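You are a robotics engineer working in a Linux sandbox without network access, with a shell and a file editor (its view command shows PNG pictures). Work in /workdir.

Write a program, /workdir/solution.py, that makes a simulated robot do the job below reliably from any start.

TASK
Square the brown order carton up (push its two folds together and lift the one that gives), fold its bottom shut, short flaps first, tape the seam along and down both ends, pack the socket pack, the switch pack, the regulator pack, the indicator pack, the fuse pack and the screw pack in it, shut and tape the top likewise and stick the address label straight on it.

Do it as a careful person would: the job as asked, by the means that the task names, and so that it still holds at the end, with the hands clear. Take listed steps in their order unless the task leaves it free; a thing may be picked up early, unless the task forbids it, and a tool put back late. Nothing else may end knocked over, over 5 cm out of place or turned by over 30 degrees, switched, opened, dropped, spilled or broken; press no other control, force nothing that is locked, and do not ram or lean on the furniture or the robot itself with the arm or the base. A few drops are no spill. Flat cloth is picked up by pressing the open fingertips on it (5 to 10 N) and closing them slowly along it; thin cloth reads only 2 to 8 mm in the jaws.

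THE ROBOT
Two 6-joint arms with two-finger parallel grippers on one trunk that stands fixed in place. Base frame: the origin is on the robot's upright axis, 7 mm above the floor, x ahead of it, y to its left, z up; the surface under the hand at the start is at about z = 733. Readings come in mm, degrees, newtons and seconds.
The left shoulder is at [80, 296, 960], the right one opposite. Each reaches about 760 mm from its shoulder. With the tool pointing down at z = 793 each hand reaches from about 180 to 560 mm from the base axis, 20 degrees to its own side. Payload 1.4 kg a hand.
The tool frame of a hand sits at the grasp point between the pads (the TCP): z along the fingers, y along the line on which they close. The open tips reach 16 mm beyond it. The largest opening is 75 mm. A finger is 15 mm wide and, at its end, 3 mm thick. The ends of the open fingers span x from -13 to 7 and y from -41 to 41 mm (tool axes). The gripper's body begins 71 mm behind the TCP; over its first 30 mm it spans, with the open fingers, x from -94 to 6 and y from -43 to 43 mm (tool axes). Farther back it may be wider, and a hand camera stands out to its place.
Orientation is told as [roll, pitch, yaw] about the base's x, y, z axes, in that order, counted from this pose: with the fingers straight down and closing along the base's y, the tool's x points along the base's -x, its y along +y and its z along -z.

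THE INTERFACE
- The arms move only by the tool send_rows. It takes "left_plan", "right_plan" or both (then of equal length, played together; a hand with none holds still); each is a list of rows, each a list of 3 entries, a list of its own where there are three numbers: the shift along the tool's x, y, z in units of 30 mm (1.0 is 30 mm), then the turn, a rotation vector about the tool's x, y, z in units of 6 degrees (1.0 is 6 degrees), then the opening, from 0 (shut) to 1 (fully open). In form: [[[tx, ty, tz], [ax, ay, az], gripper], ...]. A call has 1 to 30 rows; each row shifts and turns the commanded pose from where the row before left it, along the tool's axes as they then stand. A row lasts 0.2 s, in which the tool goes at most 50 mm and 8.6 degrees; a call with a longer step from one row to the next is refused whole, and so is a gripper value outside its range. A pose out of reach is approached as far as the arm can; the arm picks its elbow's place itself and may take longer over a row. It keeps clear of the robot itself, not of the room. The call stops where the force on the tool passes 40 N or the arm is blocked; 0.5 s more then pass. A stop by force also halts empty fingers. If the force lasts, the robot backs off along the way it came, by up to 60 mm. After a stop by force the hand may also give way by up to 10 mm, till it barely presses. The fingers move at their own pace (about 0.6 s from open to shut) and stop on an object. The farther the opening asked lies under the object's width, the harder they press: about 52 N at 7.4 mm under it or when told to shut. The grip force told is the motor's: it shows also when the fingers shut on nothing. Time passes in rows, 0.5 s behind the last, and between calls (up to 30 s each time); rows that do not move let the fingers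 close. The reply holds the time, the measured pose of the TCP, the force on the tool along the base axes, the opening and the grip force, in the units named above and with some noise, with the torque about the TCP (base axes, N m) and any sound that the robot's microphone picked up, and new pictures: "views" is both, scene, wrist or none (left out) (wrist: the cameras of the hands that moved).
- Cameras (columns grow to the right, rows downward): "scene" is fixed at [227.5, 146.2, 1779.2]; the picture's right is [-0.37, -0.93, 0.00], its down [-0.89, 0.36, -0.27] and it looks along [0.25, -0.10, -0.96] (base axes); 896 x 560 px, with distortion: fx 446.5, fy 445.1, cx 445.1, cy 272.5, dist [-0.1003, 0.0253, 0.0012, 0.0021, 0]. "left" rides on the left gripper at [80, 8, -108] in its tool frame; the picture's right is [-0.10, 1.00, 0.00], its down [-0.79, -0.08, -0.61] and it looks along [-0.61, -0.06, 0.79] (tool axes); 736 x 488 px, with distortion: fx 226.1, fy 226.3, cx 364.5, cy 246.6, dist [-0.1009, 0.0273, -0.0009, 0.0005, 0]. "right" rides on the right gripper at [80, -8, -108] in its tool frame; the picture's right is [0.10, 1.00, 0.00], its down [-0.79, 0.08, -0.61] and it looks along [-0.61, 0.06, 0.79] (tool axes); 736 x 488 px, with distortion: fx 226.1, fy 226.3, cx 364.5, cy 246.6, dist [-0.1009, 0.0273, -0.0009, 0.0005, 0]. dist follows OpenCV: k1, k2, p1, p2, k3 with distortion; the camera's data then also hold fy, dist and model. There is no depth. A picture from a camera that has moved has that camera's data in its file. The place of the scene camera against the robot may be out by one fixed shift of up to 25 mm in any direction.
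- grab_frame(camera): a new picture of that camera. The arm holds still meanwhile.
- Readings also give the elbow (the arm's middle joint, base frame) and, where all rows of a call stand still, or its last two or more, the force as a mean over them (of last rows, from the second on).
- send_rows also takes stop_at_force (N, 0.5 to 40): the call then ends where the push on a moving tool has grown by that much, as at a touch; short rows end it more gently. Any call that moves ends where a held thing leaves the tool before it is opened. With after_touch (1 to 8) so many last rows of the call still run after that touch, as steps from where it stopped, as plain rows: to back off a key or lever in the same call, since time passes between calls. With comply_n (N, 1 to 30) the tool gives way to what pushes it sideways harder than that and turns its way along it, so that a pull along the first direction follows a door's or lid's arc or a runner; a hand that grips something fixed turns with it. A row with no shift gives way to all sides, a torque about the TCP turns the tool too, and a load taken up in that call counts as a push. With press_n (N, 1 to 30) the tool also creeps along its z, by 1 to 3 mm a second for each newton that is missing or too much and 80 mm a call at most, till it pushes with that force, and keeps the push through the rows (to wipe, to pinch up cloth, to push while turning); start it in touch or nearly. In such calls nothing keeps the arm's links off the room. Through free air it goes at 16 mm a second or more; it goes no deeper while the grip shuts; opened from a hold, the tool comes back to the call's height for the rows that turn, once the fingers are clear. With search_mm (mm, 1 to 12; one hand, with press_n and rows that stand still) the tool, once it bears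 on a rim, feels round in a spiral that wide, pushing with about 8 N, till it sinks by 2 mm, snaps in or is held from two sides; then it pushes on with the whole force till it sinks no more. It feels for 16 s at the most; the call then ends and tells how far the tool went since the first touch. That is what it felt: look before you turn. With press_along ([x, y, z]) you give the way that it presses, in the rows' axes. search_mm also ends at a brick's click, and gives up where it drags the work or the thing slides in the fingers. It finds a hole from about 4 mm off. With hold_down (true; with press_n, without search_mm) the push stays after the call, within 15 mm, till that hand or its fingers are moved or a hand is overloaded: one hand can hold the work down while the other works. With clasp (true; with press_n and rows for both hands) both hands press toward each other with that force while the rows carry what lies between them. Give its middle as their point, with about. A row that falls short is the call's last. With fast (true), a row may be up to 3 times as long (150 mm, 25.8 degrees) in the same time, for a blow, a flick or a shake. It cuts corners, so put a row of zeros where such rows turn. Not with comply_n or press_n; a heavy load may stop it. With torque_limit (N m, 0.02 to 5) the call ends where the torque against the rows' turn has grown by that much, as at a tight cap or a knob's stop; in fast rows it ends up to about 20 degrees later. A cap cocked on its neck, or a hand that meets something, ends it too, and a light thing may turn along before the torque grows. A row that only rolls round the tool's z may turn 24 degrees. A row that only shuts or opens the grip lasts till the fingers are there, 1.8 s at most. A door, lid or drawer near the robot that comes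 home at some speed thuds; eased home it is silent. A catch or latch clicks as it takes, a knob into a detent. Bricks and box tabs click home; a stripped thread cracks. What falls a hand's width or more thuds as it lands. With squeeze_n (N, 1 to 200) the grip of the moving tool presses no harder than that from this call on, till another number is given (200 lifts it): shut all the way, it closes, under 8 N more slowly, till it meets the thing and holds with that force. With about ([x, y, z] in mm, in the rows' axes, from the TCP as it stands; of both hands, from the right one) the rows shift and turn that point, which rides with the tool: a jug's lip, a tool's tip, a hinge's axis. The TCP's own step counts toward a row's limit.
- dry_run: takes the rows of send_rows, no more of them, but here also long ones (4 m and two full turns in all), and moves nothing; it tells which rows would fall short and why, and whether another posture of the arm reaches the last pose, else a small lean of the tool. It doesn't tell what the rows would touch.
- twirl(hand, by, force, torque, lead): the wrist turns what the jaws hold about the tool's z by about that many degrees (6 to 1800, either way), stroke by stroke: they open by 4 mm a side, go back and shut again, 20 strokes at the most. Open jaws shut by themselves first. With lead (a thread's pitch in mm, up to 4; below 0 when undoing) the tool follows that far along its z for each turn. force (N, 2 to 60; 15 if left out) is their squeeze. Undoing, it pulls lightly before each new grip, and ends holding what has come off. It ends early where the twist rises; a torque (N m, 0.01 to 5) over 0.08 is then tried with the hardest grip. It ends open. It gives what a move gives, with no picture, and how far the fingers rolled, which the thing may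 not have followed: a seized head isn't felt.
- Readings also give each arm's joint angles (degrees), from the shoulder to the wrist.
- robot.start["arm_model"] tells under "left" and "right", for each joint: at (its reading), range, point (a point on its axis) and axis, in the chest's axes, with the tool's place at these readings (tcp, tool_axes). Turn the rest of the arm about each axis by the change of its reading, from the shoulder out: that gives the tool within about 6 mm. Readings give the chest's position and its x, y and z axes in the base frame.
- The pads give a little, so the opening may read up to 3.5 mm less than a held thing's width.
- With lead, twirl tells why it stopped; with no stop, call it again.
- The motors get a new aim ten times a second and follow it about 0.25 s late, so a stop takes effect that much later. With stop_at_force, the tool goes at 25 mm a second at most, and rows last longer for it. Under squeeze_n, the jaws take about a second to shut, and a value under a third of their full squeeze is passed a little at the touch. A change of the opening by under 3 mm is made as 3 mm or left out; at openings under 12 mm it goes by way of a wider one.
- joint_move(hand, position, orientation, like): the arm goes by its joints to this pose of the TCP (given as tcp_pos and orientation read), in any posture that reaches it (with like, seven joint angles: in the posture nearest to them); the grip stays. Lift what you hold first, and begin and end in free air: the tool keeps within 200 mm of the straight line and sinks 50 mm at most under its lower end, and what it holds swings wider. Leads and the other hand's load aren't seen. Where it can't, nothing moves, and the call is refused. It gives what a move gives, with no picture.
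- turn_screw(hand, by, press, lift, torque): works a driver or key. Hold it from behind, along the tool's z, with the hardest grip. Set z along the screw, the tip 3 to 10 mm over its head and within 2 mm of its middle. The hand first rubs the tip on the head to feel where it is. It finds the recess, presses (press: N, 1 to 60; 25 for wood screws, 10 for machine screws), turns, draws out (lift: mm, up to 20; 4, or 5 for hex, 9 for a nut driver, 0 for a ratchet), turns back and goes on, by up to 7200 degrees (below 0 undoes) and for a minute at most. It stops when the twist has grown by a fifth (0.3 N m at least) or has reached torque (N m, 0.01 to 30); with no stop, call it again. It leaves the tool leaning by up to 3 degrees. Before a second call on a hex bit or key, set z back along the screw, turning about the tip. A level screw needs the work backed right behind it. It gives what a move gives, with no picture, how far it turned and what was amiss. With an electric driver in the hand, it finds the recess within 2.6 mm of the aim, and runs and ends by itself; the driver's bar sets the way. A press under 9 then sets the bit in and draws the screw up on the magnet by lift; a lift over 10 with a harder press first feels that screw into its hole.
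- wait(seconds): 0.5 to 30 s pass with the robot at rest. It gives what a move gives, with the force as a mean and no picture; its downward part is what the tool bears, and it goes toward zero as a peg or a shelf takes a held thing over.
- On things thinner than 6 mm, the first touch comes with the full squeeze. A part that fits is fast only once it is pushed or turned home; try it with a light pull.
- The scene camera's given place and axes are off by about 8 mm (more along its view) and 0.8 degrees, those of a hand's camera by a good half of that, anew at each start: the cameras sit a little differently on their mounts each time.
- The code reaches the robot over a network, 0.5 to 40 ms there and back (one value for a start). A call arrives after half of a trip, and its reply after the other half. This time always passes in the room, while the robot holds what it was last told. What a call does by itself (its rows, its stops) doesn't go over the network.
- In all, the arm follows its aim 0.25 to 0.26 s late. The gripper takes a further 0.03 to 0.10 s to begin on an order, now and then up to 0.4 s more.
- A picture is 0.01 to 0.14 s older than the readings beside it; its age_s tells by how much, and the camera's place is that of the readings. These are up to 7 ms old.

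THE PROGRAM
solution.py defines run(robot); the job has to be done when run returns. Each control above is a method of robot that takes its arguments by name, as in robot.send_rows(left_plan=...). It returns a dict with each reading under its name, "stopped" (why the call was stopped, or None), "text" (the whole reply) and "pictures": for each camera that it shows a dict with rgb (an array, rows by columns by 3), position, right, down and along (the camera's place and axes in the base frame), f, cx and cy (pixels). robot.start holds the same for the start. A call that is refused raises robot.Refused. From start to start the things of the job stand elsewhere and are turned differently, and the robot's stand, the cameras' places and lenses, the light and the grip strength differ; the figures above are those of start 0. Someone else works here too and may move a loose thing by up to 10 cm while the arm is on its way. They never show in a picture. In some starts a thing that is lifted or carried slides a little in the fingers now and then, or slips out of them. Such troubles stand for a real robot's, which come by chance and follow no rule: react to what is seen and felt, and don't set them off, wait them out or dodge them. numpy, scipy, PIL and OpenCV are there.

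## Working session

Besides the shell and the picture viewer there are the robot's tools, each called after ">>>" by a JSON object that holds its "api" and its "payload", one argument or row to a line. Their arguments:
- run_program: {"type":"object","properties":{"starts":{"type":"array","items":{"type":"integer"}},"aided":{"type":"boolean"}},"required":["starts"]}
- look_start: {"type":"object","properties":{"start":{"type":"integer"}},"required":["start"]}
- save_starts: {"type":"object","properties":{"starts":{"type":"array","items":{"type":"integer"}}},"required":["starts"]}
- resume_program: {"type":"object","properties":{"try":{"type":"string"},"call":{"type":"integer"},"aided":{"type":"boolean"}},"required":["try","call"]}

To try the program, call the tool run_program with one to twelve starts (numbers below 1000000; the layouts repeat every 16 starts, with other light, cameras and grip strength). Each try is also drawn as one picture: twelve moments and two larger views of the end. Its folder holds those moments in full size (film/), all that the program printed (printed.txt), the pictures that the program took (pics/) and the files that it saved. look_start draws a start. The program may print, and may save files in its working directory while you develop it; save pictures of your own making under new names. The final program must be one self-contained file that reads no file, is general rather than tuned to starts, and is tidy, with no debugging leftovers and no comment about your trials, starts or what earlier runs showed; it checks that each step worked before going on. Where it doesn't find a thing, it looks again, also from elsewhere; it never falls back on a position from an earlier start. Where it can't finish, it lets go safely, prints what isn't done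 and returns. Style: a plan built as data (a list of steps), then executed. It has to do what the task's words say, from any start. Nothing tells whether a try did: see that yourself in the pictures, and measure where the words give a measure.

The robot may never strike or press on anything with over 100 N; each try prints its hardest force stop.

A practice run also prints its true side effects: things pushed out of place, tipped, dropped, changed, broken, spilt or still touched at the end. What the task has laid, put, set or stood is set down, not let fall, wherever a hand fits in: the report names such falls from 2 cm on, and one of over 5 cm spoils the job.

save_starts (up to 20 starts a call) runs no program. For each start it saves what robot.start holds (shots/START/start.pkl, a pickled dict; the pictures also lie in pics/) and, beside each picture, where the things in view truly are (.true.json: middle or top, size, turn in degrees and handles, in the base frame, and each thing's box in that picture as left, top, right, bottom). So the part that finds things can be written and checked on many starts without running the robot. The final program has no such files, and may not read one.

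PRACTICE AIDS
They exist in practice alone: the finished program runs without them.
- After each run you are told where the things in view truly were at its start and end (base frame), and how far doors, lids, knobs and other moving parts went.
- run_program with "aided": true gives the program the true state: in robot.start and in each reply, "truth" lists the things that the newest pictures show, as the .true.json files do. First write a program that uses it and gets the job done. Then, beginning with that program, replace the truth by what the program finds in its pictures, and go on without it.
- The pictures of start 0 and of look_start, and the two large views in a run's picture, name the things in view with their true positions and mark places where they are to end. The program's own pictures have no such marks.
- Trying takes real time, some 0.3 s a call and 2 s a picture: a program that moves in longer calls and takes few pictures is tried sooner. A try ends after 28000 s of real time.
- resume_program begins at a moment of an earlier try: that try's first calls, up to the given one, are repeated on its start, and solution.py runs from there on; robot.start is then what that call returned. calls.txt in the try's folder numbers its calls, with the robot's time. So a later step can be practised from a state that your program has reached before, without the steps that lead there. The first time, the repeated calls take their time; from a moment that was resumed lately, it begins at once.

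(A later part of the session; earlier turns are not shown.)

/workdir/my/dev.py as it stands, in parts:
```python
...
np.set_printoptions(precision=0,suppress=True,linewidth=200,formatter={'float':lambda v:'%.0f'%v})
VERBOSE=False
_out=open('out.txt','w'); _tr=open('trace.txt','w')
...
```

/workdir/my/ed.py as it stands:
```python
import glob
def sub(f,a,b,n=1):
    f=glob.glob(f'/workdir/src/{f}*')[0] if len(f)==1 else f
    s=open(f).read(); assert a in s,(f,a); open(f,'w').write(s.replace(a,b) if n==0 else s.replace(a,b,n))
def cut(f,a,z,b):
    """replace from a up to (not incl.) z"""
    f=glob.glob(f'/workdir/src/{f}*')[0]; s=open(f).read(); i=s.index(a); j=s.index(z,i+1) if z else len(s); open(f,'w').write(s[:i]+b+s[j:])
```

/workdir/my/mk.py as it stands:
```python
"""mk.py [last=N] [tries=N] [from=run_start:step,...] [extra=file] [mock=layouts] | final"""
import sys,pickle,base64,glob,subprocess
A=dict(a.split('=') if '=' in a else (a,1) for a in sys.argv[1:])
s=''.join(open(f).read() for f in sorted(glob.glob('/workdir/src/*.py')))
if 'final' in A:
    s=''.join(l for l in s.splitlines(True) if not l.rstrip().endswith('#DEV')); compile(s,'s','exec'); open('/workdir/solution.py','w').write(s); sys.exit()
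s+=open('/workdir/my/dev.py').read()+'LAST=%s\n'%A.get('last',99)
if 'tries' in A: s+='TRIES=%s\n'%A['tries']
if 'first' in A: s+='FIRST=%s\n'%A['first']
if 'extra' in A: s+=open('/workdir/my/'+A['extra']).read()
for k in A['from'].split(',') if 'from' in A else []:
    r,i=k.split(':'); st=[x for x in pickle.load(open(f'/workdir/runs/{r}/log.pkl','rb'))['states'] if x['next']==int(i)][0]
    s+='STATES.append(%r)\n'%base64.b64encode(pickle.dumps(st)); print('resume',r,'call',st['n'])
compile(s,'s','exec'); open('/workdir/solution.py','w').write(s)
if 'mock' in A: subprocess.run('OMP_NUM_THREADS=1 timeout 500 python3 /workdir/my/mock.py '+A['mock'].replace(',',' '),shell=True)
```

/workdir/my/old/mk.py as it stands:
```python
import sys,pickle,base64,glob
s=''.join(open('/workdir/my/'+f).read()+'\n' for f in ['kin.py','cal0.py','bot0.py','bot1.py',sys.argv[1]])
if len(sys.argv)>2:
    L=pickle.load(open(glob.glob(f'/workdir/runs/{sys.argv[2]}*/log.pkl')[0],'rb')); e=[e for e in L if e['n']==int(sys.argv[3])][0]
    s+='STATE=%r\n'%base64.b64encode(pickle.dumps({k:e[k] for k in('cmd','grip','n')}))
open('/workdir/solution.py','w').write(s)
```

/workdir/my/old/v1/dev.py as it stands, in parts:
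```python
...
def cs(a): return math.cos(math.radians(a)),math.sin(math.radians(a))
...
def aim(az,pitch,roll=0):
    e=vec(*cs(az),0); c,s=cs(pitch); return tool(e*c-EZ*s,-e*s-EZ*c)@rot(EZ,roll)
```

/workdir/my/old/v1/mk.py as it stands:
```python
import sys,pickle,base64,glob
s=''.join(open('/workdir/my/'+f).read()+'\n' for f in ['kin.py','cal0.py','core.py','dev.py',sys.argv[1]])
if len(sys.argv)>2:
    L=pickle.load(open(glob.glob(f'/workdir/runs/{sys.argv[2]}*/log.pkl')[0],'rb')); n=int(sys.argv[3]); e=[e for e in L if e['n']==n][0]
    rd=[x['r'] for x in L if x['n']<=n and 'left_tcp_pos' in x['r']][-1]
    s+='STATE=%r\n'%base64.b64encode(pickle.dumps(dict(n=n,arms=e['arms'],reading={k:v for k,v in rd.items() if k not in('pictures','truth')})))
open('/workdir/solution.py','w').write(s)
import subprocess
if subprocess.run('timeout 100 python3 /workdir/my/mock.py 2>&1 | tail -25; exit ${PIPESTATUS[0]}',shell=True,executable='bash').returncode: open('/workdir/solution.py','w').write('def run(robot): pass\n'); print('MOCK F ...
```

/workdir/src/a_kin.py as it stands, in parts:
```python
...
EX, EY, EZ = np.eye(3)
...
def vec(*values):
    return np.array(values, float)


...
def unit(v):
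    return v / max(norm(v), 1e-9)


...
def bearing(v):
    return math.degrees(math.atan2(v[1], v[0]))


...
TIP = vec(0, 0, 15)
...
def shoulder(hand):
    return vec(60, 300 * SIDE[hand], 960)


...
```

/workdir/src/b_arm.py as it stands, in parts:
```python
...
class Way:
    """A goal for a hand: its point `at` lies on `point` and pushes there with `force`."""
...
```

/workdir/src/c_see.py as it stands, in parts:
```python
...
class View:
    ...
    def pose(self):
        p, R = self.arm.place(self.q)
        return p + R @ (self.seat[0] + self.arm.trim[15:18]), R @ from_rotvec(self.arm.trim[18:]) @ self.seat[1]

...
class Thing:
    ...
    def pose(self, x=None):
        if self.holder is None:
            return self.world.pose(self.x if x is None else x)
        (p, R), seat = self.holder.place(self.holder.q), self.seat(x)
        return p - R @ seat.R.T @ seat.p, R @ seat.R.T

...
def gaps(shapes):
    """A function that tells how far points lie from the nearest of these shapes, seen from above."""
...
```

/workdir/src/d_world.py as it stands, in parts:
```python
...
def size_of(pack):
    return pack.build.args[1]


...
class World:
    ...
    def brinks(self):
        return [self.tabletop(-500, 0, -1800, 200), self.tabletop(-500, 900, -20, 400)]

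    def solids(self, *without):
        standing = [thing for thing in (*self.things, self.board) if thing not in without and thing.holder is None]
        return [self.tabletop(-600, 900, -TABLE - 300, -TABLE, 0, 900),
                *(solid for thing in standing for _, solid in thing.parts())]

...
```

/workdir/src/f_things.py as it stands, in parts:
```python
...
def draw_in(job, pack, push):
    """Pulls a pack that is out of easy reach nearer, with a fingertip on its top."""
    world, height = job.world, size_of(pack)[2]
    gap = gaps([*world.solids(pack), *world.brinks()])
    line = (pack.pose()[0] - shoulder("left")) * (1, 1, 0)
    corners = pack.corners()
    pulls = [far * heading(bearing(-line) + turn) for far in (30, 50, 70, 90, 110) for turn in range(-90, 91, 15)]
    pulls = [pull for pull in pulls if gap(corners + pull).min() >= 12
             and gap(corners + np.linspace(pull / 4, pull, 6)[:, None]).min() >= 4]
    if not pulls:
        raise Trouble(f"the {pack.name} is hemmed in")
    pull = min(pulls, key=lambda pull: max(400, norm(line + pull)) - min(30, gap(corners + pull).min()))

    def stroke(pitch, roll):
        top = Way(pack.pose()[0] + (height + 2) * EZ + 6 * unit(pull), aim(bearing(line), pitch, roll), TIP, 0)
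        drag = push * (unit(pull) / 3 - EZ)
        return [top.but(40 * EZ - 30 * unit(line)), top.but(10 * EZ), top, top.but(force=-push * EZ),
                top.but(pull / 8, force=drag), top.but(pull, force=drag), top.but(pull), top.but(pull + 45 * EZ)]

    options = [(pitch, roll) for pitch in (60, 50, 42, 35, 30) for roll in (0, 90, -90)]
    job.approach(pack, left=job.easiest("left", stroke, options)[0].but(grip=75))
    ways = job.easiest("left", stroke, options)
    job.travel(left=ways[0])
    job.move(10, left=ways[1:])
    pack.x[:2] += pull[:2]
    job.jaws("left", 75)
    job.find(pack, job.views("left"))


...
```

```bash
cd /workdir && cat src/d_world.py
```

```text
# ---------------------------------------------------------------- the things of the job

PACKS = {"socket pack": ("green", (50, 62, 44)), "switch pack": ("navy", (50, 62, 44)),
         "regulator pack": ("orange", (50, 60, 42)), "indicator pack": ("red", (48, 60, 28)),
         "fuse pack": ("yellow", (48, 60, 32)), "screw pack": ("white", (40, 55, 30))}
# The carton, outside: half its length and width, its board, and a flap's length.
LONG, WIDE, BOARD, FLAP = 113.5, 78.5, 3.5, 75.0
# How high the short flaps' creases lie over the table.
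UPTURNED_RIM, UPRIGHT_RIM = 178.0, 106.0
# The length of the table; a wall stands at its right end.
TABLE = 1400


def pack_shape(colour, size):
    x, y, z = size
    return [(colour, block(-x / 2, x / 2, -y / 2, y / 2, z - .1 if colour == "white" else 0, z))]


def pack_builds(name):
    """A pack's shapes: lying on its broad face, and standing on either narrow one."""
    colour, (x, y, z) = PACKS[name]
    return [partial(pack_shape, colour, size) for size in ((x, y, z), (z, y, x), (z, x, y))]


def size_of(pack):
    return pack.build.args[1]


def lying_carton(opening):
    """The carton on its front wall, top flaps towards x; its end walls stand at the opening angle."""
    c, s = cs(opening)
    inner = [vec(110, BOARD), vec(-110, BOARD), vec(-110 - 150 * c, BOARD + 150 * s), vec(110 - 150 * c, BOARD + 150 * s)]
    walls = []
    for a, b, half in zip(inner, inner[1:] + inner[:1], (128.5, 125, 128.5, 125)):
        out = BOARD * unit(vec(a[1] - b[1], b[0] - a[0]))
        walls.append(("brown", prism([a, b, b + out, a + out], -half, half)[..., [2, 0, 1]]))
    return walls


def standing_carton(rim, opening, *folds):
    """The carton with four flaps up, folded by these angles: the left, right, far and near one."""
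    parts = [block(-WIDE, WIDE, -LONG, LONG, 0, BOARD)] if rim == UPRIGHT_RIM else []
    for side, fold in zip((90, -90, 0, 180), folds):
        out, half, height = (LONG, WIDE, rim) if side % 180 else (WIDE, LONG, rim + BOARD)
        flap = block(-BOARD / 2, BOARD / 2, BOARD - half, half - BOARD, 0, FLAP) @ rot(EY, -fold).T
        parts += [solid @ rot(EZ, side).T for solid in (block(out - BOARD, out, -half, half, 0, height),
                                                        flap + (out - BOARD / 2, 0, height))]
    return [("brown", solid - solid[..., :1] * cs(opening)[0] * EY) for solid in parts]


def tipped_carton():
    """The carton on its back wall, its shut bottom towards x."""
    return [("brown", block(-100, 85, -LONG, LONG, 0, 2 * WIDE))]


# The carton's shape, and what shapes it at first, after each quarter turn away from the robot.
STANCES = [(lying_carton, (90,)), (partial(standing_carton, UPTURNED_RIM), (90, 0, 0, 0, 0)),
           (tipped_carton, ()), (partial(standing_carton, UPRIGHT_RIM), (90, 0, 0, 0, 0))]
LYING, UPTURNED, TIPPED, UPRIGHT = range(4)
GUN_BULK = [(-45, 0, 30, 16), (-10, 0, 30, 16), (103, 0, 30, 28), (153, 0, 30, 28), (103, 50, 30, 28),
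            (153, 50, 30, 28), (195, -15, 27, 25), (233, -33, 15, 14), (233, -33, 45, 14)]


def gun_shape():
    """The tape gun on its side, from the middle of its handle: head, roll, hub and handle."""
    return [(None, prism([(50, -30), (247, -45), (247, -19), (150, 50)], 0, 54)),
            ("amber", prism(disc(128.5, 25, 53), 5.5, 54.5)), ("scarlet", prism(disc(128.5, 25, 33), 54, 55)),
            ("scarlet", block(-59.5, 67, -10, 10, 15, 44.5))]


def feeder_shape():
    """The feeder, from the middle of its label, whose free end lies towards -x."""
    return [(None, block(-33, 85, -60, 60, 0, 75)), ("white", block(-57, 57, -38, 38, 75.4, 75.5))]


def board_shape():
    return [("white", block(0, 70, -210, 210, 0, 450))]


class World:
    """Where the things are, as far as the hands' cameras have shown."""

    def __init__(self, arms):
        self.arms, self.level, self.grey, self.limits = arms, 741.0, {}, colours()
        self.carton, self.stance = Thing("carton", self, lying_carton, (0, 0, 0, 2)), LYING
        self.gun = Thing("tape gun", self, gun_shape, weight=(4.5, vec(115, 15, 26)), bulk=GUN_BULK)
        self.feeder = Thing("label feeder", self, feeder_shape)
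        self.board = Thing("board", self, board_shape)
        self.packs = [Thing(name, self, pack_builds(name)[0], weight=(.8, z / 2 * EZ),
                            bulk=[(i * (x / 2 - 11), j * (y / 2 - 11), 14, 14) for i in (-1, 1) for j in (-1, 1)])
                      for name, (_, (x, y, z)) in PACKS.items()]
        self.things = [self.carton, self.gun, self.feeder, *self.packs]
        self.corner, self.loose = NOTHING, ()

    def pose(self, x):
        return vec(x[0], x[1], self.level), rot(EZ, x[2])

    def tabletop(self, *bounds):
        """A block in the axes of the table, counted from its near left corner."""
        origin, axes = self.pose(self.corner)
        return origin + block(*bounds) @ axes.T

    def brinks(self):
        return [self.tabletop(-500, 0, -1800, 200), self.tabletop(-500, 900, -20, 400)]

    def solids(self, *without):
        standing = [thing for thing in (*self.things, self.board) if thing not in without and thing.holder is None]
        return [self.tabletop(-600, 900, -TABLE - 300, -TABLE, 0, 900),
                *(solid for thing in standing for _, solid in thing.parts())]

    def learn_colours(self, views):
        spots = GRID[65:165:2, 80:330:2] + self.level * EZ
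        for hand, arm in self.arms.items():
            own = [view for view in views if view.arm is arm]
            tint = np.median([view.tint() for view in own], 0)
            shades = np.vstack([lookup(view.rgb, pixels)[lookup(view.free, pixels) > .9]
                                for view in own for pixels in [view.project(spots)]]) / tint
            self.grey[hand] = tint * np.median(shades.max(1)[shades.min(1) > .75 * shades.max(1)])
        self.balance(views)
        green, brown = (np.median(hue_image(np.vstack([view.rgb[view.mask[colour] > 0][::9] / view.grey
                                                       for view in views])[None])[0], 0) for colour in ("green", "brown"))
        self.limits = colours(float(np.clip(green[0] - 119, -9, 9)), float(brown[1]))
        self.balance(views)

    def balance(self, views):
        for view in views:
            view.balance(self.grey[view.arm.hand], self.limits)
        return views

    def adjust(self, residuals, x, spread, noise, rounds):
        """Fits both arms' trims together with some further unknowns."""
        left, right = self.arms.values()

        def whole(y):
            left.trim, right.trim = y[:21].copy(), y[21:42].copy()
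            return residuals(y[42:])

        y, _ = solve(whole, np.concatenate([left.trim, right.trim, x]), np.concatenate([TRIM_SPREAD, TRIM_SPREAD, spread]),
                     noise, rounds, np.concatenate([TRIM, TRIM, x]))
        return y[42:]

    def trim_roughly(self, views):
        marks = [landmark(views, colour) for colour in ("green", "yellow", "red", "orange")]

        def residuals(x):
            poses = {view: view.pose() for view in views}
            return 226 * np.concatenate([unit((point - poses[view][0]) @ poses[view][1]) - ray
                                         for point, (_, sights) in zip(x.reshape(-1, 3), marks) for view, ray in sights])

        x = np.concatenate([point for point, _ in marks])
        for noise in (15, 4):
            x = self.adjust(residuals, x, np.tile((60, 60, 8), len(marks)), noise, 3)

    def trim_finely(self, views, things, radii):
        for radius in radii:
            matches = [(view, k, match) for view in views for k, thing in enumerate(things)
                       for match, _ in [edges(view, thing, self.things, radius)] if len(match[0])]

            def residuals(x):
                self.level, halos = x[-1], x[3::4]
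                for thing, values in zip(things, x[:-1].reshape(-1, 4)):
                    thing.x[:3] = values[:3]
                poses, corners = {view: view.pose() for view in views}, [thing.corners() for thing in things]
                return np.concatenate([misses(poses[view], corners[k], match) - halos[k]
                                       for view, k, match in matches])

            x = vec(*np.ravel([(*thing.x[:3], 0) for thing in things]), self.level)
            self.adjust(residuals, x, vec(*(20, 20, 10, .2) * len(things), 20), max(.8, radius / 5), 2)

    def spot(self, thing, views, known, exact=True):
        """Searches the whole table for a thing, away from those known; gives how well it fits."""
        allowed = np.ones(GRID.shape[:2], np.uint8)
        for other in known:
            for _, solid in other.parts() if other is not thing else ():
                paint(allowed, solid, 0)
        if thing is not self.board:
            paint(allowed, np.vstack([self.board.corners(), self.board.corners() + 400 * EX]), 0)
        layers = {colour: self.level + solid[..., 2].max() for colour, solid in thing.build(*thing.x[3:]) if colour}
        yaws = range(-180, 180, 6) if thing is self.gun else range(-90, 90, 6)
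        if thing is self.board:
            layers, yaws, allowed = {"white": self.level + 10}, range(-24, 25, 3), allowed * (GRID[..., 0] > 540)
        places, fits = search(thing, views, layers, yaws, cv2.erode(allowed, np.ones((7, 7)))), []
        thing.x[:3] = places[0]
        if not exact:
            return None
        for place in places:
            for turn in (0, 90) if thing in self.packs else (0,):
                thing.x[:3] = place + turn * EZ
                fits.append((refine(thing, views, known), list(thing.x)))
        fit, thing.x[:] = max(fits)
        return fit

    def seek(self, thing, views):
        """The same, on each of the faces that the thing may lie on."""
        fits, builds = [], pack_builds(thing.name) if thing in self.packs and len(views) > 2 else [thing.build]
        for k, build in enumerate(builds):
            thing.build = build
            fits.append((self.spot(thing, views, self.things) - .04 * bool(k), k, list(thing.x)))
        fit, k, thing.x[:] = max(fits)
        thing.build = builds[k]
        return fit

    def find_corner(self, views):
        """The table's near edge and its ends: the lines along which the picture changes most."""
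        chart = np.log(overhead(views, "white", self.level) + .2)
        middles = np.array([thing.corners().mean(0) for thing in self.things])

        def contrast(point, inward, span):
            if ((middles - point) @ inward).min() < 15:
                return -np.inf
            line = point + np.arange(*span, 12)[:, None] * cross(EZ, inward)
            inner, outer = lookup(chart, np.array([np.maximum(line, (140, -999, 0)) + side * inward - GRID[0, 0]
                                                   for side in (4, -4)])[..., 1::-1] / CELL) * 255
            return np.clip(inner - outer, -.1, .15).sum()

        _, near, yaw = max((contrast(near * EX, heading(yaw), (-450, 650)), near, yaw)
                           for near in range(150, 460, 3) for yaw in np.arange(-22, 22, .5))
        along = heading(yaw + 90)
        ends = [near * EX + ((middles - near * EX) @ along).min() * along - spare * along for spare in range(190, 320, 3)]
        right = max(ends, key=lambda end: contrast(end, along, (-650, -20))
                    + sum(abs(contrast(end + TABLE * along, -along, (x, x + 200))) for x in (20, 220, 420)))
        self.corner = right + TABLE * along + yaw * EZ

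    def turn_carton_right(self, views):
        """Of the flat carton's two like turns, takes the one that has its flaps' slits in the right place."""
        origin, axes = self.carton.pose()
        other = vec(*(origin - 150 * axes[:, 1])[:2], wrap(self.carton.x[2] + 180), 2)

        def slits(x):
            origin, axes = self.carton.pose(x)
            points = origin + np.array([[(t, u, 11) for u in range(-56, -23)] for t in (-110, -90, -70, 70, 90, 110)]) @ axes.T
            lines = [line for view in views for pixels in [view.project(points)]
                     for line in lookup(view.rgb, pixels)[..., 0][lookup(view.free, pixels).min(1) > .5]]
            return np.mean([line.min() / (np.median(line) + 1e-6) for line in lines])

        self.carton.x = min(self.carton.x, other, key=slits)

    def survey(self, views):
        self.learn_colours(views)
        self.trim_roughly(views)
        self.spot(self.board, views, [], False)
        for i, thing in enumerate(self.things):
            self.spot(thing, views, self.things[:i], False)
        self.turn_carton_right(views)
        self.trim_finely(views, self.things, (14, 8, 5))
        self.turn_carton_right(views)
        fits = {thing: self.seek(thing, views) for thing in self.things[1:]}
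        self.trim_finely(views, [self.carton, *(thing for thing in fits if fits[thing] > .25)], (4, 3))
        self.spot(self.board, views, [], False)
        self.find_corner(views)

    def find_carton(self, views, anywhere):
        """Fits the carton's place, turn and squareness, and the folds of its loose flaps."""
        carton = self.carton
        stiff = self.stance == UPRIGHT or self.stance == UPTURNED and carton.x[4] > 60
        steps = vec(25, 25, 12, 20 if self.stance == LYING else .9 if stiff else 4,
                    *(30 if i in self.loose else .01 for i in range(4, 8)))[:len(carton.x)]
        if anywhere:
            cover(carton, views, "brown", steps)
        fit = refine(carton, views, self.things, spread=vec(15, 15, 10, *steps[3:] / 5))
        if stiff:
            carton.x[3] = np.clip(carton.x[3], 87, 93)
        return fit

    def stand(self, stance, place):
        self.stance, (self.carton.build, shape) = stance, STANCES[stance]
        self.carton.x = vec(*place[:3], *shape)

    def find(self, thing, views, anywhere=True):
        """Looks for a thing where it was and then everywhere; tells whether it was found."""
        before = thing.x.copy(), thing.build
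        if thing is self.carton:
            fit = self.find_carton(views, anywhere)
        else:
            fit = refine(thing, views, self.things, (12, 6, 3))
            if anywhere and (fit < .6 or thing in self.packs and len(views) > 2):
                near = thing.x.copy(), thing.build
                anew = self.seek(thing, views) - .1 * (norm((thing.x - near[0])[:2]) > 30)
                if anew < fit:
                    thing.x, thing.build = near
                fit = max(fit, anew)
        note(self, thing, before[0], fit)  #DEV
        found = fit >= .3 and (anywhere or abs(thing.x - before[0])[:3].max() < 12)
        if not found:
            thing.x, thing.build = before
        return found
```

```bash
cd /workdir && cat src/g_carton.py; df -h /workdir | tail -1; du -sh runs
```

```text
# ---------------------------------------------------------------- squaring the carton up

FLAT_MIDDLE = vec(0, -75, 0)


def is_flat(world):
    return world.stance == LYING and world.carton.x[3] < 25


def flat_path(job):
    """The places through which the flat carton slides to where it is squared up, clear of the board."""
    world = job.world
    origin, axes = world.carton.pose()
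    start, end = origin + axes @ FLAT_MIDDLE, job.station + 70 * EY + FLAT_MIDDLE
    foot, facing = world.board.pose()
    path = []
    for t in np.linspace(0, 1, 9):
        yaw = wrap(world.carton.x[2]) * (1 - t)
        x = vec(*(start + t * (end - start) - rot(EZ, yaw) @ FLAT_MIDDLE)[:2], yaw, 2)
        x[:2] -= facing[:2, 0] * max(0, ((world.carton.corners(x) - foot) @ facing[:, 0]).max() + 25) * (0 < t < 1)
        path.append(x)
    return path


def work_zone(job):
    """Shapes that cover all that the carton and the hands sweep over, low on the table."""
    zone = [job.station + block(*bounds) for bounds in ((-140, 140, -205, 200), (-85, 90, 0, 305), (-25, 95, -290, 350))]
    zone.append(tape_place(job) * (1, 1, 0) + prism(disc(0, 0, 150), 0, 1))
    return zone + [job.world.carton.corners(x) for x in (flat_path(job) if is_flat(job.world) else [None])]


def slide_flat(job):
    """Slides the flat carton to the station under two fingertips."""
    world, carton = job.world, job.world.carton
    for _ in range(5):
        job.find(carton)
        path = flat_path(job)
        if norm((path[0] - path[-1])[:2]) < 15 and abs(path[0][2]) < 6:
            return
        if any(in_the_way(job, thing) for thing in (world.gun, *world.packs)):
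            park_gun(job)
            gather_packs(job, True)
            continue
        path = [x for x in path if abs(x[2] - path[0][2]) < 80]
        spots = sorted((vec(0, 35, 9), vec(0, -185, 9)), key=lambda spot: -spot[1] * cs(path[len(path) // 2][2])[0])

        def stroke(hand, skew, pitch, turn):
            spot = spots[HANDS.index(hand)] + SIDE[hand] * skew * EX
            points = [origin + axes @ spot for origin, axes in map(world.pose, path)]
            ways = [Way(point, aim(bearing(point - shoulder(hand)) - SIDE[hand] * turn, pitch), PAD, 0,
                        1.4 * unit(point - last) - 4 * EZ) for last, point in zip(points[:1] + points, points)]
            first, last = (way.but(force=NOTHING) for way in (ways[0], ways[-1]))
            return [first.but(45 * EZ), first, *ways, last, last.but(45 * EZ)]

        strokes = job.easiest_pair(stroke, (0, 40, -40, 80, -80), [*itertools.product((62, 52, 44, 38), (15, 0))], enough=12)
        job.travel(**{hand: ways[0] for hand, ways in strokes.items()})
        job.move(12, **strokes)
        carton.x = path[-1]
    raise Trouble("the flat carton does not slide")


def square_up(job):
    """Pushes the two folds together, lifts the right one, and bends the creases past square."""
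    carton = job.world.carton
    if is_flat(job.world):
        slide_flat(job)
    pose = carton.pose()
    back = vec(0, 13, 15)

    def left(u, z, push=0):
        return Way(vec(0, u, z), rot(EX, -36) @ tool(vec(.1, 0, -1), -EX), TIP, 0,
                   -push * EY - (z < 3) * (1 + .1 * push) * EZ).on(*pose)

    def right(u, z, push=0, against=115, lean=20, out=.1):
        return Way(vec(0, u, z), rot(EX, lean) @ tool(vec(out, 0, -1), -EX), back, 20,
                   push * unit(vec(0, against - u, 4 - z))).on(*pose)

    def span():
        return norm(job.left.point() - job.right.point())

    if is_flat(job.world):
        job.travel(left=left(127, 60), right=right(-274, 60))
        job.move(15, left=left(123, 2), right=right(-271, 7))
        job.move(5, left=left(119, 2, 5), right=right(-262, 7, 5))
        job.move(8, right=right(-250, 70, 5))
        flat = span()
        for push in range(9, 28, 3):
            job.move(5, left=left(118, 2, push), right=right(-250, 70, push))
            print('   push', push, round(flat, 1), round(span(), 1), angles())  #DEV
            if span() < 335:
                raise Trouble("a finger slid off the carton's fold")
            if span() < flat - 5:
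                break
        else:
            raise Trouble("the carton does not open")
        carton.x[3] = 25
    elif carton.x[3] < 65:
        c, s = cs(carton.x[3])
        job.travel(left=left(135, 60), right=right(-130 - 150 * c, 150 * s + 50, lean=25))
        job.move(10, left=left(121, 2), right=right(-120 - 150 * c, 150 * s + 2, lean=25))
    shift = 0
    if carton.x[3] < 65:
        for opening, shift, z in ((35, 5, 2), (55, 5, 2), (65, -5, 14), (80, -35, 14), (95, -65, 14)):
            c, s = cs(opening)
            if opening > carton.x[3]:
                job.move(8, left=left(115 + shift - (z - 2) * c / s, z, 2 / s),
                         right=right(shift - 110 - 150 * c, 150 * s + 2, 2 / s, shift + 110, 2.5 + opening / 2, .2))
        job.move(right=job.right.goal.but(force=-4 * EZ), left=job.left.goal.but(force=NOTHING))
        job.move(15, left=[left(shift + 141, 18), left(shift + 176, 94), left(shift + 256, 144)])
    else:
        c, s = cs(carton.x[3])
        top = right(-103 - 150 * c, 150 * s + 7, lean=50, out=.2)
        job.travel(right=top.but(40 * EZ))
        job.move(10, right=[top, top.but(force=-4 * EZ)])
    for opening, push in ((105, 4), (115, 3), (125, 3), (137, 3), (125, 1.5), (110, 1), (95, 0)):
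        c, s = cs(opening)
        job.move(8, right=right(shift - 110 - 150 * c, 150 * s + 6, lean=50, out=.2).but(force=-push * EZ))
        if opening > 135:
            job.wait(6)
    job.move(right=job.right.goal.but(50 * EZ))
    job.world.stand(LYING, carton.x[:3] + .7 * shift * pose[1][:, 1])
    job.find(carton)
    if abs(carton.x[3] - 90) > 12:
        raise Trouble("the carton does not stand square")


# ---------------------------------------------------------------- turning and shifting the carton

# For each stance: where the fingertips clasp an end wall, how far the carton reaches from the robot,
# and the height of the point that will be its middle after the turn.
CLASPS = {LYING: (vec(12, 0, 108), 128.5, WIDE), UPTURNED: (vec(0, 0, 128), WIDE, 100), TIPPED: (vec(22, 0, 108), 85, WIDE)}


def roll_over(job, stance):
    """Clasps the end walls with four fingertips and gives the carton a quarter turn away from the robot.
    The fingers stay nearly level all the way: steeper ones slide on the card."""
    world, carton = job.world, job.world.carton
    if world.stance > stance:
        return
    spot, far, middle = CLASPS[stance]
    start, end = carton.x[:3].copy(), job.station + (spot[2] - middle - spot[0]) * EX

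    def clasp(turn, up=0, push=0, gap=0):
        (c, s), way = cs(turn), rot(EY, 29 + turn) @ EX
        point, slant = vec(spot[0], 0, spot[2] * c + (far - spot[0]) * s + up), min(.45, -.23 / way[2])
        return {hand: Way(point + side * (LONG + gap) * EY,
                          rot(EZ, side * gap / 6) @ tool(way * slant - side * math.sqrt(1 - slant ** 2) * EY, way),
                          TIP - 4 * EX, 56, -side * push * EY).on(*world.pose(start + (end - start) * turn / 90))
                for hand, side in SIDE.items()}

    def follow(speed, *clasps):
        job.move(speed, 4, **{hand: [ways[hand] for ways in clasps] for hand in HANDS})

    job.travel(**clasp(0, gap=28))
    follow(8, clasp(0, gap=-2), clasp(0, push=7))
    print('   span', round(norm(job.left.point() - job.right.point())), angles())  #DEV
    if abs(norm(job.left.point() - job.right.point()) - 2 * LONG) > 15:
        raise Trouble("the hands missed the carton's end walls")
    follow(10, *(clasp(turn, 18, 7) for turn in range(0, 91, 15)))
    print('   turned', *[a.point() - a.goal.point for a in job.arm.values()], walls())  #DEV
    world.stand(stance + 1, job.station)
    follow(5, clasp(90, push=7), clasp(90))
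    follow(10, clasp(90, gap=20), clasp(90, 15, gap=35))
    job.find(carton)


def tape_place(job):
    """Turned so that the right hand can follow the seam, and so far out that its wrist passes the mast."""
    return vec(max(job.station[0], 430 + 5 * job.right.trim[3]), .4 * job.station[1] - 15, 57)


def packing_place(job):
    return vec(job.station[0] - 15, 75, 0)


def place_carton(job, goal, near=12, straight=5):
    """Slides and turns the standing carton, pinched between a fingertip of each hand."""
    world, carton = job.world, job.world.carton
    grip, lag = 4 + .7 * len(set(world.packs) - set(world.things)), NOTHING
    for slips in range(6):
        start, end = carton.x[:3].copy(), goal.copy()
        if norm((goal - start)[:2]) < near + 2 * slips and abs(goal[2] - start[2]) < straight + slips:
            return
        if (start[2] - 30) * (goal[2] - 30) < 0 and abs(start[2] - 30) > 5:
            end = vec(*max(start, goal, key=lambda x: x[2])[:2], 30)
        end += lag * (lag * (end - start) > 0)
        out, half, spots = ((EY, LONG, (-25 * EX, NOTHING, 25 * EX)) if start[2] + end[2] < 60
                            else (EX, WIDE, (45 * EY, 20 * EY, 70 * EY)))

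        def pinch(hand, spot, pitch, slant, twist):
            def way(t, off, push=0):
                origin, axes = world.pose(start + (end - start) * t)
                normal = SIDE[hand] * axes @ out
                point = origin + axes @ spot + (half + 3 + off) * normal + (rim(world) - 18) * EZ
                turn = np.clip(wrap(bearing(point - shoulder(hand)) - bearing(-normal)), -slant, slant)
                return Way(point, aim(bearing(-normal) + turn, pitch, twist), TIP, 0, -push * normal)

            return [way(0, 30), way(0, 0), *(way(t, 0, grip) for t in np.linspace(0, 1, 5)), way(1, 0), way(1, 30)]

        options = [*itertools.product((13,), (20, 32, 44, 56), (0, 90, -90)),
                   *itertools.product((28, 20, 40), (25, 38, 50), (0,))]
        ways = job.easiest_pair(pinch, spots, options, carton, enough=9)
        job.travel(**{hand: ways[hand][0] for hand in HANDS})
        job.move(8, 4, **ways)
        carton.x[:3] = end
        job.find(carton)
        lag = np.clip(end - carton.x[:3], -10, 10)
    raise Trouble("the carton does not go to its place")


def bring_carton(job, place):
    place_carton(job, place(job))


# ---------------------------------------------------------------- folding the flaps

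def rim(world):
    return UPRIGHT_RIM if world.stance == UPRIGHT else UPTURNED_RIM


def fold_flaps(job, short):
    """Bends two facing flaps in together, so that their pushes cancel, and holds them until the creases have set."""
    carton = job.world.carton
    first, out, half, height = (4, EY, LONG, rim(job.world)) if short else (6, EX, WIDE, rim(job.world) + BOARD)
    last, most = (149, 7) if short else (88, 14)

    def way(hand, fold, push=0, off=0):
        (c, s), outward = cs(fold), SIDE[hand] * out
        normal, (level, down) = outward * c + EZ * s, cs(30 + .27 * fold)
        R = (tool(.15 * EX - outward * level - EZ * down, outward) if short
             else aim({"left": -85, "right": 65}[hand] - carton.x[2], 13))
        point = outward * (half - BOARD / 2) + height * EZ + 58 * (EZ * c - outward * s) + (5 + off) * normal
        return Way(point, R, TIP, 0, -push * normal).on(*carton.pose())

    def reached(hand):
        origin, axes = carton.pose()
        tip = (job.arm[hand].point() - origin) @ axes
        return bearing((tip[2] - height, half - BOARD / 2 - SIDE[hand] * tip @ out)) + 5

    def bend(hands, fold):
        push = np.full(len(hands), 3.0 if short else 5.0)
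        job.move(10, **{hand: way(hand, fold) for hand in hands})
        fold = min(last, fold + 10)
        for _ in range(55):
            job.move(6, **{hand: way(hand, fold, force) for hand, force in zip(hands, push)})
            lag = fold - vec(*map(reached, hands))
            trace('fold', fold, *push, *lag, *[v for h in hands for t in [(job.arm[h].point() - carton.pose()[0]) @ carton.pose()[1]] for v in (math.hypot(t[2] - height, half - SIDE[h] * t @ out), t @ cross(EZ, out))])  #DEV
            if abs(lag).max() > 35:
                raise Trouble("a finger slid off its flap")
            lag += (lag.mean() - lag) * max(0, cs(fold)[0]) ** 2
            if fold >= last - 9 * short and ((lag < 7) & (fold == last) | (push == most)).all():
                break
            push = np.clip(push + .15 * lag, 1, most)
            fold = min(last, fold + 12 * (lag.mean() < (7 if push.max() < 9 else 4) or fold > 125))
        if min(map(reached, hands)) < last - (40 if short else 12):
            raise Trouble("a flap does not give")
        if not short:
            job.move(5, **{hand: way(hand, 90, 12) for hand in hands})
        print('   held', push, vec(*map(reached, hands)), angles())  #DEV

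    place_carton(job, job.station if short else tape_place(job), 20, 6)
    start = dict(zip(HANDS, np.clip(folds(job, first), 0, last / 2) if job.world.loose else carton.x[first:]))
    job.travel(**{hand: way(hand, start[hand], off=28) for hand in HANDS})
    job.world.loose = first, first + 1
    if abs(start["left"] - start["right"]) < 25:
        bend(HANDS, min(start.values()))
    else:
        for hand in sorted(HANDS, key=start.get, reverse=True):
            bend([hand], start[hand])
    job.wait(30)
    job.move(10, **{hand: [way(hand, last - 25, 1), *(way(hand, fold) for fold in range(last - 45, 35, -20)),
                           way(hand, 40, off=30)] for hand in HANDS})
    carton.x[first:first + 2] = 90 if short else 55
    if folds(job, first).min() < (62 if short else 35):
        raise Trouble("a flap sprang back")
    settle(job)


def folds(job, first):
    """Looks how far a pair of flaps is folded."""
    job.world.loose = first, first + 1
    job.find(job.world.carton)
    return job.world.carton.x[first:first + 2].copy()


def settle(job):
    """From now on the flaps count as standing where they were last seen."""
    job.world.loose = ()
    job.world.carton.x[4:] = np.minimum(job.world.carton.x[4:], 90)


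# ---------------------------------------------------------------- taping

ROLLER = vec(233, -33, 30)


def tape_seam(job):
    """Holds the long flaps shut with the left hand and rolls tape up one end, along the seam and down the other."""
    world, carton, gun = job.world, job.world.carton, job.world.gun
    top = rim(world) + 2 * BOARD

    def roller(along, up, lean, push=NOTHING, across=0):
        c, s = cs(lean)
        seat, axes = gun.seat(), np.array([(0, -s, -c), (0, -c, s), (-1, 0, 0)]).T
        return Way(vec(across, along, top + up), axes @ seat.R, (ROLLER - seat.p) @ seat.R, 0, push).on(*carton.pose())

    def roll(stops, push):
        """Gives the number of times that tape was heard to come off the roll."""
        origin, axes = carton.pose()
        across = 0
        for along, up, lean in stops:
            off = (job.right.point() - origin) @ axes - (0, along, top + up)
            across = np.clip(across - .5 * off[0], -10, 10)
            give = abs(unit(push)) * np.clip(off, -9, 9)
            stuck = norm(off - give) > 19
            job.move(5, 2, right=roller(along + give[1], up + give[2], lean, push / (1 + stuck), across))
            trace('roll', along, up, *((job.right.point() - origin) @ axes - (0, along, top + up)))  #DEV
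            if abs((job.right.point() - origin) @ axes - (0, along, top + up)).max() > 30:
                raise Trouble("the roller left the seam")
        heard, job.heard = job.heard, ""
        return heard.count("rip")

    def astride(up, grip, push):
        return Way(vec(0, 20, top + 2 + up), aim(-90, 37), PAD, grip, -push * EZ).on(*carton.pose())

    def aside(along, azimuth, pitch, twist):
        way = Way(vec(60, along, top + 2), aim(azimuth - carton.x[2], pitch, twist), TIP, 0).on(*carton.pose())
        return [way.but(25 * EZ), way, way.but(force=-12 * EZ)]

    place_carton(job, tape_place(job), 24, 8)
    park_gun(job)
    take_gun(job, TAPING[0])
    before = carton.x.copy()
    gauge_seat(job, gun, job.approach(carton, left=job.gaze("left", carton.pose()[0] + top * EZ), right=roller(-165, 0, 8)))
    if abs(carton.x - before).max() < 5:
        carton.x = before
    job.travel(left=astride(85, 75, 0))
    job.move(8, left=[astride(35, 75, 0), astride(22, 60, 4), astride(10, 52, 8), astride(0, 49, 14)])
    print('   shut', job.left.point() - job.left.goal.point, angles())  #DEV
    if abs(job.left.point()[2] - job.left.goal.point[2]) > 10:
        raise Trouble("the long flaps do not shut")

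    job.heard, wall = "", LONG + 13
    job.move(10, right=roller(-140, -52, 10))
    job.move(5, 2, right=roller(-wall, -52, 10, EY))
    rips = EX * roll([(-wall, up, 12.5 + up / 20) for up in range(-52, -9, 7)], 4.5 * EY)
    job.move(5, 2, right=[roller(-wall, -10, 12), roller(-129, 8, 12), roller(-118, 19, 12), roller(-102, 18, 12),
                          roller(-102, 13, 12, -EZ)])
    rips += EY * roll([(along, 13, 17 + along / 20) for along in range(-102, -20, 6)], -5 * EZ)
    job.move(10, left=[astride(0, 49, 0), astride(25, 0, 0).but(20 * carton.pose()[1][:, 1])])
    hold = job.easiest("left", aside, [(20, -80, 35, -90), (50, -90, 35, -90), (70, -95, 35, -90)])
    job.move(12, left=hold)
    rips += EY * roll([(along, 13, 22 + .27 * along) for along in range(-21, 106, 6)], -5 * EZ)
    job.move(5, 2, right=[roller(107, 13, 50), roller(122, 19, 53), roller(139, 8, 56), roller(138, -17, 56),
                          roller(wall, -17, 56, -EY)])
    rips += EZ * roll([(wall, up, 56) for up in range(-18, -55, -6)], -4.5 * EY)
    job.move(5, 2, right=[roller(wall, -54, 48, -2 * EY), roller(wall + 1, -54, 40, -2 * EY), roller(wall + 5, -54, 34),
                          roller(150, -45, 40), roller(150, 45, 40)])
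    job.taped, cut = job.taped + rips, "snap" in job.heard
    print('   tape %d %d %d' % tuple(rips), cut)  #DEV
    job.move(12, left=[hold[1], hold[0].but(30 * EZ)])
    carton.x[6:] = 90
    job.go_home("left")
    put(job, gun, gun.source)
    if folds(job, 6).min() < 75 or not cut:
        raise Trouble("the tape does not hold the flaps")
    if min(job.taped - (2, 11, 2)) < 0:
        raise Trouble("the tape has not stuck all the way")
    job.taped = NOTHING
    settle(job)
/dev/vda        252G  9.6G   72G  12% /
8.1G	runs
```

```bash
cd /workdir && cat > /tmp/e.py <<'E'
import sys; sys.path.insert(0,'/workdir/my')
from ed import *
sub('f','''    """Pulls a pack that is out of easy reach nearer, with a fingertip on its top."""
    world, height = job.world, size_of(pack)[2]
    gap = gaps([*world.solids(pack), *world.brinks()])
    line = (pack.pose()[0] - shoulder("left")) * (1, 1, 0)
    corners = pack.corners()
''','''    """Pulls a pack that is out of easy reach nearer, with a finger's pad on its top."""
    (*sides, height), (middle, axes), corners = size_of(pack), pack.pose(), pack.corners()
    gap = gaps([*job.world.solids(pack), *job.world.brinks()])
    line = (middle - shoulder("left")) * (1, 1, 0)
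    beside = 1 / max(abs(unit(line) @ axes)[:2] / (vec(*sides) / 2 + 6))
''')
sub('f','''        top = Way(pack.pose()[0] + (height + 2) * EZ + 6 * unit(pull), aim(bearing(line), pitch, roll), TIP, 0)
''','''        """Flat fingers bear with a pad only when they are open, the lower one beside the pack."""
        R, (c, s) = aim(bearing(line), pitch, roll), cs(pitch)
        grip = (height - 6) / c if pitch < 50 else 0
        spot = middle + (height + 2) * EZ + ((grip * s - beside) * unit(line) if grip else 6 * unit(pull))
        top = Way(spot, R, TIP + np.sign(R[2, 1]) * grip / 2 * EY, grip)
''')
sub('f','''    options = [(pitch, roll) for pitch in (60, 50, 42, 35, 30) for roll in (0, 90, -90)]
''','''    options = [(80, 0), *itertools.product((75, 60, 50, 44, 38, 32), (90, -90))]
    options = options[FLATTEST:]  #DEV
''')
E
python3 /tmp/e.py && sed -i 's/^VERBOSE=False/VERBOSE=False; FLATTEST=0/' my/dev.py && echo 'FLATTEST=9' > my/x7.py && python3 my/mk.py last=4 extra=x7.py from=087_start65:4,087_start78:4,087_start75:4,087_start61:4,086_start72:4
```

```text
resume 087_start65 call 68
resume 087_start78 call 74
resume 087_start75 call 53
resume 087_start61 call 57
resume 086_start72 call 79
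```

>>> {"api": "resume_program", "payload": {
  "try": "087_start65",
  "call": 68,
  "aided": true
}}

```text
start 65: the program ran to its end; ended at 280 s after 52 calls; force stops 0; side effects: none; picture: runs/088_start65/film.png
truly, at the start (base frame, mm): brown order carton middle [482.0, 87.0, 745.0], turned -107.0 degrees; socket pack middle [334.0, 183.0, 765.0], turned -130.0 degrees; brown order carton inside top [437.0, 101.0, 822.0], turned -107.0 degrees; switch pack middle [494.0, 296.0, 765.0], turned -165.0 degrees; regulator pack middle [672.0, 69.0, 764.0], turned 118.0 degrees; indicator pack middle [610.0, 266.0, 757.0], turned -176.0 degrees; fuse pack middle [698.0, 334.0, 759.0], turned 173.0 degrees; screw pack middle [688.0, -26.0, 758.0], turned -125.0 degrees; address label middle [605.0, -518.0, 818.0], turned -98.0 degrees; brown order carton left bottom flap middle [408.0, 146.0, 751.0], turned to 0.0 degrees (shut 90.0, open 0.0); brown order carton front bottom flap middle [394.0, 114.0, 745.0], turned to 0.0 degrees (shut 90.0, open 0.0); brown order carton back bottom flap middle [350.0, -29.0, 754.0], turned to 0.0 degrees (shut 90.0, open 0.0); brown order carton left wall middle [492.0, 121.0, 751.0], turned to 2.0 degrees (shut 90.0, open 0.0); brown order carton back wall middle [438.0, -56.0, 754.0], turned to 178.0 degrees (shut 90.0, open 0.0); brown order carton left top flap middle [576.0, 95.0, 751.0], turned to 0.0 degrees (shut 90.0, open 0.0); brown order carton back top flap middle [525.0, -83.0, 754.0], turned to 0.0 degrees (shut 90.0, open 0.0)
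truly, at the end (base frame, mm): brown order carton middle [439.0, 83.0, 745.0], turned -91.0 degrees; socket pack middle [504.0, 522.0, 765.0], turned 117.0 degrees; brown order carton inside top [392.0, 83.0, 822.0], turned -91.0 degrees; switch pack middle [542.0, 422.0, 765.0], turned 105.0 degrees; regulator pack middle [365.0, 415.0, 764.0], turned 110.0 degrees; indicator pack middle [404.0, 521.0, 757.0], turned -147.0 degrees; fuse pack middle [454.0, 425.0, 759.0], turned -162.0 degrees; screw pack middle [332.0, 499.0, 758.0], turned -135.0 degrees; address label middle [605.0, -518.0, 818.0], turned -98.0 degrees; brown order carton back bottom flap middle [345.0, -66.0, 754.0], turned to 0.0 degrees (shut 90.0, open 0.0); brown order carton back wall middle [437.0, -67.0, 754.0], turned to 178.0 degrees (shut 90.0, open 0.0); brown order carton front bottom flap middle [347.0, 84.0, 745.0], turned to 0.0 degrees (shut 90.0, open 0.0); brown order carton left bottom flap middle [352.0, 119.0, 751.0], turned to 0.0 degrees (shut 90.0, open 0.0); brown order carton back top flap middle [528.0, -68.0, 754.0], turned to 0.0 degrees (shut 90.0, open 0.0); brown order carton left wall middle [439.0, 118.0, 751.0], turned to 2.0 degrees (shut 90.0, open 0.0)
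truly, parts that move: brown order carton left bottom flap turns from 90 (shut) to 0 (open) degrees: 0 at the start, 0 to 0 on the way, 0 at the end; brown order carton front bottom flap turns from 90 (shut) to 0 (open) degrees: 0 at the start, 0 to 0 on the way, 0 at the end; brown order carton back bottom flap turns from 90 (shut) to 0 (open) degrees: 0 at the start, 0 to 0 on the way, 0 at the end; brown order carton left wall turns from 90 (shut) to 0 (open) degrees: 2 at the start, 2 to 2 on the way, 2 at the end; brown order carton back wall turns from 90 (shut) to 0 (open) degrees: 178 at the start, 178 to 178 on the way, 178 at the end; brown order carton left top flap turns from 90 (shut) to 0 (open) degrees: 0 at the start, 0 to 0 on the way, 0 at the end; brown order carton back top flap turns from 90 (shut) to 0 (open) degrees: 0 at the start, 0 to 0 on the way, 0 at the end; brown order carton front top flap turns from 90 (shut) to 0 (open) degrees: 0 at the start, 0 to 0 on the way, 0 at the end
```

>>> {"api": "resume_program", "payload": {
  "try": "087_start75",
  "call": 53,
  "aided": true
}}

```text
start 75: the program ran to its end; ended at 294 s after 74 calls; force stops 0; side effects: none; picture: runs/089_start75/film.png
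truly, at the start (base frame, mm): brown order carton middle [533.0, 242.0, 749.0], turned -89.0 degrees; socket pack middle [505.0, 566.0, 769.0], turned -94.0 degrees; brown order carton inside top [486.0, 242.0, 826.0], turned -89.0 degrees; switch pack middle [381.0, 609.0, 769.0], turned 8.0 degrees; regulator pack middle [670.0, 584.0, 768.0], turned 17.0 degrees; indicator pack middle [366.0, 398.0, 761.0], turned -156.0 degrees; fuse pack middle [399.0, 498.0, 763.0], turned 171.0 degrees; screw pack middle [717.0, 488.0, 762.0], turned -83.0 degrees; address label middle [726.0, -303.0, 823.0], turned -110.0 degrees; brown order carton back bottom flap middle [443.0, 91.0, 758.0], turned to 0.0 degrees (shut 90.0, open 0.0); brown order carton right bottom flap middle [447.0, 56.0, 752.0], turned to -0.0 degrees (shut 90.0, open 0.0); brown order carton left bottom flap middle [445.0, 277.0, 756.0], turned to 0.0 degrees (shut 90.0, open 0.0); brown order carton front bottom flap middle [442.0, 241.0, 749.0], turned to 0.0 degrees (shut 90.0, open 0.0); brown order carton back wall middle [534.0, 92.0, 758.0], turned to 178.0 degrees (shut 90.0, open 0.0); brown order carton left wall middle [533.0, 277.0, 756.0], turned to 2.0 degrees (shut 90.0, open 0.0); brown order carton left top flap middle [620.0, 278.0, 756.0], turned to 0.0 degrees (shut 90.0, open 0.0)
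truly, at the end (base frame, mm): brown order carton middle [470.0, 89.0, 749.0], turned -90.0 degrees; socket pack middle [470.0, 424.0, 769.0], turned -109.0 degrees; brown order carton inside top [423.0, 89.0, 826.0], turned -90.0 degrees; switch pack middle [381.0, 609.0, 769.0], turned 8.0 degrees; regulator pack middle [355.0, 709.0, 768.0], turned 54.0 degrees; indicator pack middle [366.0, 398.0, 761.0], turned -156.0 degrees; fuse pack middle [399.0, 498.0, 763.0], turned 171.0 degrees; screw pack middle [495.0, 521.0, 762.0], turned 27.0 degrees; address label middle [726.0, -303.0, 823.0], turned -110.0 degrees; brown order carton back bottom flap middle [378.0, -61.0, 758.0], turned to 0.0 degrees (shut 90.0, open 0.0); brown order carton front bottom flap middle [378.0, 89.0, 749.0], turned to 0.0 degrees (shut 90.0, open 0.0); brown order carton left bottom flap middle [382.0, 124.0, 756.0], turned to 0.0 degrees (shut 90.0, open 0.0); brown order carton back wall middle [469.0, -61.0, 758.0], turned to 178.0 degrees (shut 90.0, open 0.0); brown order carton left wall middle [470.0, 124.0, 756.0], turned to 2.0 degrees (shut 90.0, open 0.0); brown order carton back top flap middle [561.0, -61.0, 758.0], turned to 0.0 degrees (shut 90.0, open 0.0); brown order carton left top flap middle [557.0, 124.0, 756.0], turned to 0.0 degrees (shut 90.0, open 0.0)
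truly, parts that move: brown order carton back bottom flap turns from 90 (shut) to 0 (open) degrees: 0 at the start, 0 to 0 on the way, 0 at the end; brown order carton right bottom flap turns from 90 (shut) to 0 (open) degrees: -0 at the start, -0 to -0 on the way, -0 at the end; brown order carton left bottom flap turns from 90 (shut) to 0 (open) degrees: 0 at the start, 0 to 0 on the way, 0 at the end; brown order carton front bottom flap turns from 90 (shut) to 0 (open) degrees: 0 at the start, 0 to 0 on the way, 0 at the end; brown order carton back wall turns from 90 (shut) to 0 (open) degrees: 178 at the start, 178 to 178 on the way, 178 at the end; brown order carton left wall turns from 90 (shut) to 0 (open) degrees: 2 at the start, 2 to 2 on the way, 2 at the end; brown order carton left top flap turns from 90 (shut) to 0 (open) degrees: 0 at the start, 0 to 0 on the way, 0 at the end; brown order carton front top flap turns from 90 (shut) to 0 (open) degrees: 0 at the start, 0 to 0 on the way, 0 at the end
```

>>> {"api": "resume_program", "payload": {
  "try": "086_start72",
  "call": 79,
  "aided": true
}}

```text
start 72: the program ran to its end; ended at 281 s after 42 calls; force stops 0; side effects: none; picture: runs/090_start72/film.png
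truly, at the start (base frame, mm): brown order carton middle [393.0, 168.0, 751.0], turned -67.0 degrees; socket pack middle [450.0, 486.0, 771.0], turned -56.0 degrees; brown order carton inside top [349.0, 149.0, 827.0], turned -67.0 degrees; switch pack middle [317.0, 369.0, 771.0], turned -98.0 degrees; regulator pack middle [627.0, 375.0, 770.0], turned -23.0 degrees; indicator pack middle [718.0, 209.0, 763.0], turned 36.0 degrees; fuse pack middle [604.0, 243.0, 765.0], turned -67.0 degrees; screw pack middle [532.0, 324.0, 764.0], turned 2.0 degrees; address label middle [369.0, -438.0, 824.0], turned -90.0 degrees; brown order carton back bottom flap middle [368.0, -6.0, 760.0], turned to 0.0 degrees (shut 90.0, open 0.0); brown order carton front bottom flap middle [309.0, 132.0, 751.0], turned to 0.0 degrees (shut 90.0, open 0.0); brown order carton left bottom flap middle [298.0, 165.0, 757.0], turned to 0.0 degrees (shut 90.0, open 0.0); brown order carton back wall middle [452.0, 30.0, 760.0], turned to 178.0 degrees (shut 90.0, open 0.0); brown order carton left wall middle [379.0, 200.0, 757.0], turned to 2.0 degrees (shut 90.0, open 0.0); brown order carton left top flap middle [459.0, 235.0, 757.0], turned to 0.0 degrees (shut 90.0, open 0.0); brown order carton front top flap middle [476.0, 204.0, 751.0], turned to 0.0 degrees (shut 90.0, open 0.0)
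truly, at the end (base frame, mm): brown order carton middle [432.0, 91.0, 751.0], turned -90.0 degrees; socket pack middle [450.0, 486.0, 771.0], turned -56.0 degrees; brown order carton inside top [385.0, 91.0, 827.0], turned -90.0 degrees; switch pack middle [317.0, 369.0, 771.0], turned -98.0 degrees; regulator pack middle [459.0, 594.0, 770.0], turned 36.0 degrees; indicator pack middle [607.0, 218.0, 763.0], turned 35.0 degrees; fuse pack middle [354.0, 631.0, 765.0], turned -43.0 degrees; screw pack middle [547.0, 436.0, 764.0], turned 15.0 degrees; address label middle [369.0, -438.0, 824.0], turned -90.0 degrees; brown order carton left top flap middle [519.0, 127.0, 757.0], turned to 0.0 degrees (shut 90.0, open 0.0); brown order carton left wall middle [432.0, 126.0, 757.0], turned to 2.0 degrees (shut 90.0, open 0.0); brown order carton left bottom flap middle [344.0, 126.0, 757.0], turned to 0.0 degrees (shut 90.0, open 0.0); brown order carton front bottom flap middle [341.0, 90.0, 751.0], turned to 0.0 degrees (shut 90.0, open 0.0); brown order carton back top flap middle [524.0, -58.0, 760.0], turned to 0.0 degrees (shut 90.0, open 0.0); brown order carton back wall middle [433.0, -59.0, 760.0], turned to 178.0 degrees (shut 90.0, open 0.0); brown order carton back bottom flap middle [341.0, -59.0, 760.0], turned to 0.0 degrees (shut 90.0, open 0.0)
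truly, parts that move: brown order carton back bottom flap turns from 90 (shut) to 0 (open) degrees: 0 at the start, 0 to 0 on the way, 0 at the end; brown order carton front bottom flap turns from 90 (shut) to 0 (open) degrees: 0 at the start, 0 to 0 on the way, 0 at the end; brown order carton left bottom flap turns from 90 (shut) to 0 (open) degrees: 0 at the start, 0 to 0 on the way, 0 at the end; brown order carton back wall turns from 90 (shut) to 0 (open) degrees: 178 at the start, 178 to 178 on the way, 178 at the end; brown order carton left wall turns from 90 (shut) to 0 (open) degrees: 2 at the start, 2 to 2 on the way, 2 at the end; brown order carton left top flap turns from 90 (shut) to 0 (open) degrees: 0 at the start, 0 to 0 on the way, 0 at the end; brown order carton front top flap turns from 90 (shut) to 0 (open) degrees: 0 at the start, 0 to 0 on the way, 0 at the end; brown order carton back top flap turns from 90 (shut) to 0 (open) degrees: 0 at the start, 0 to 0 on the way, 0 at the end
```

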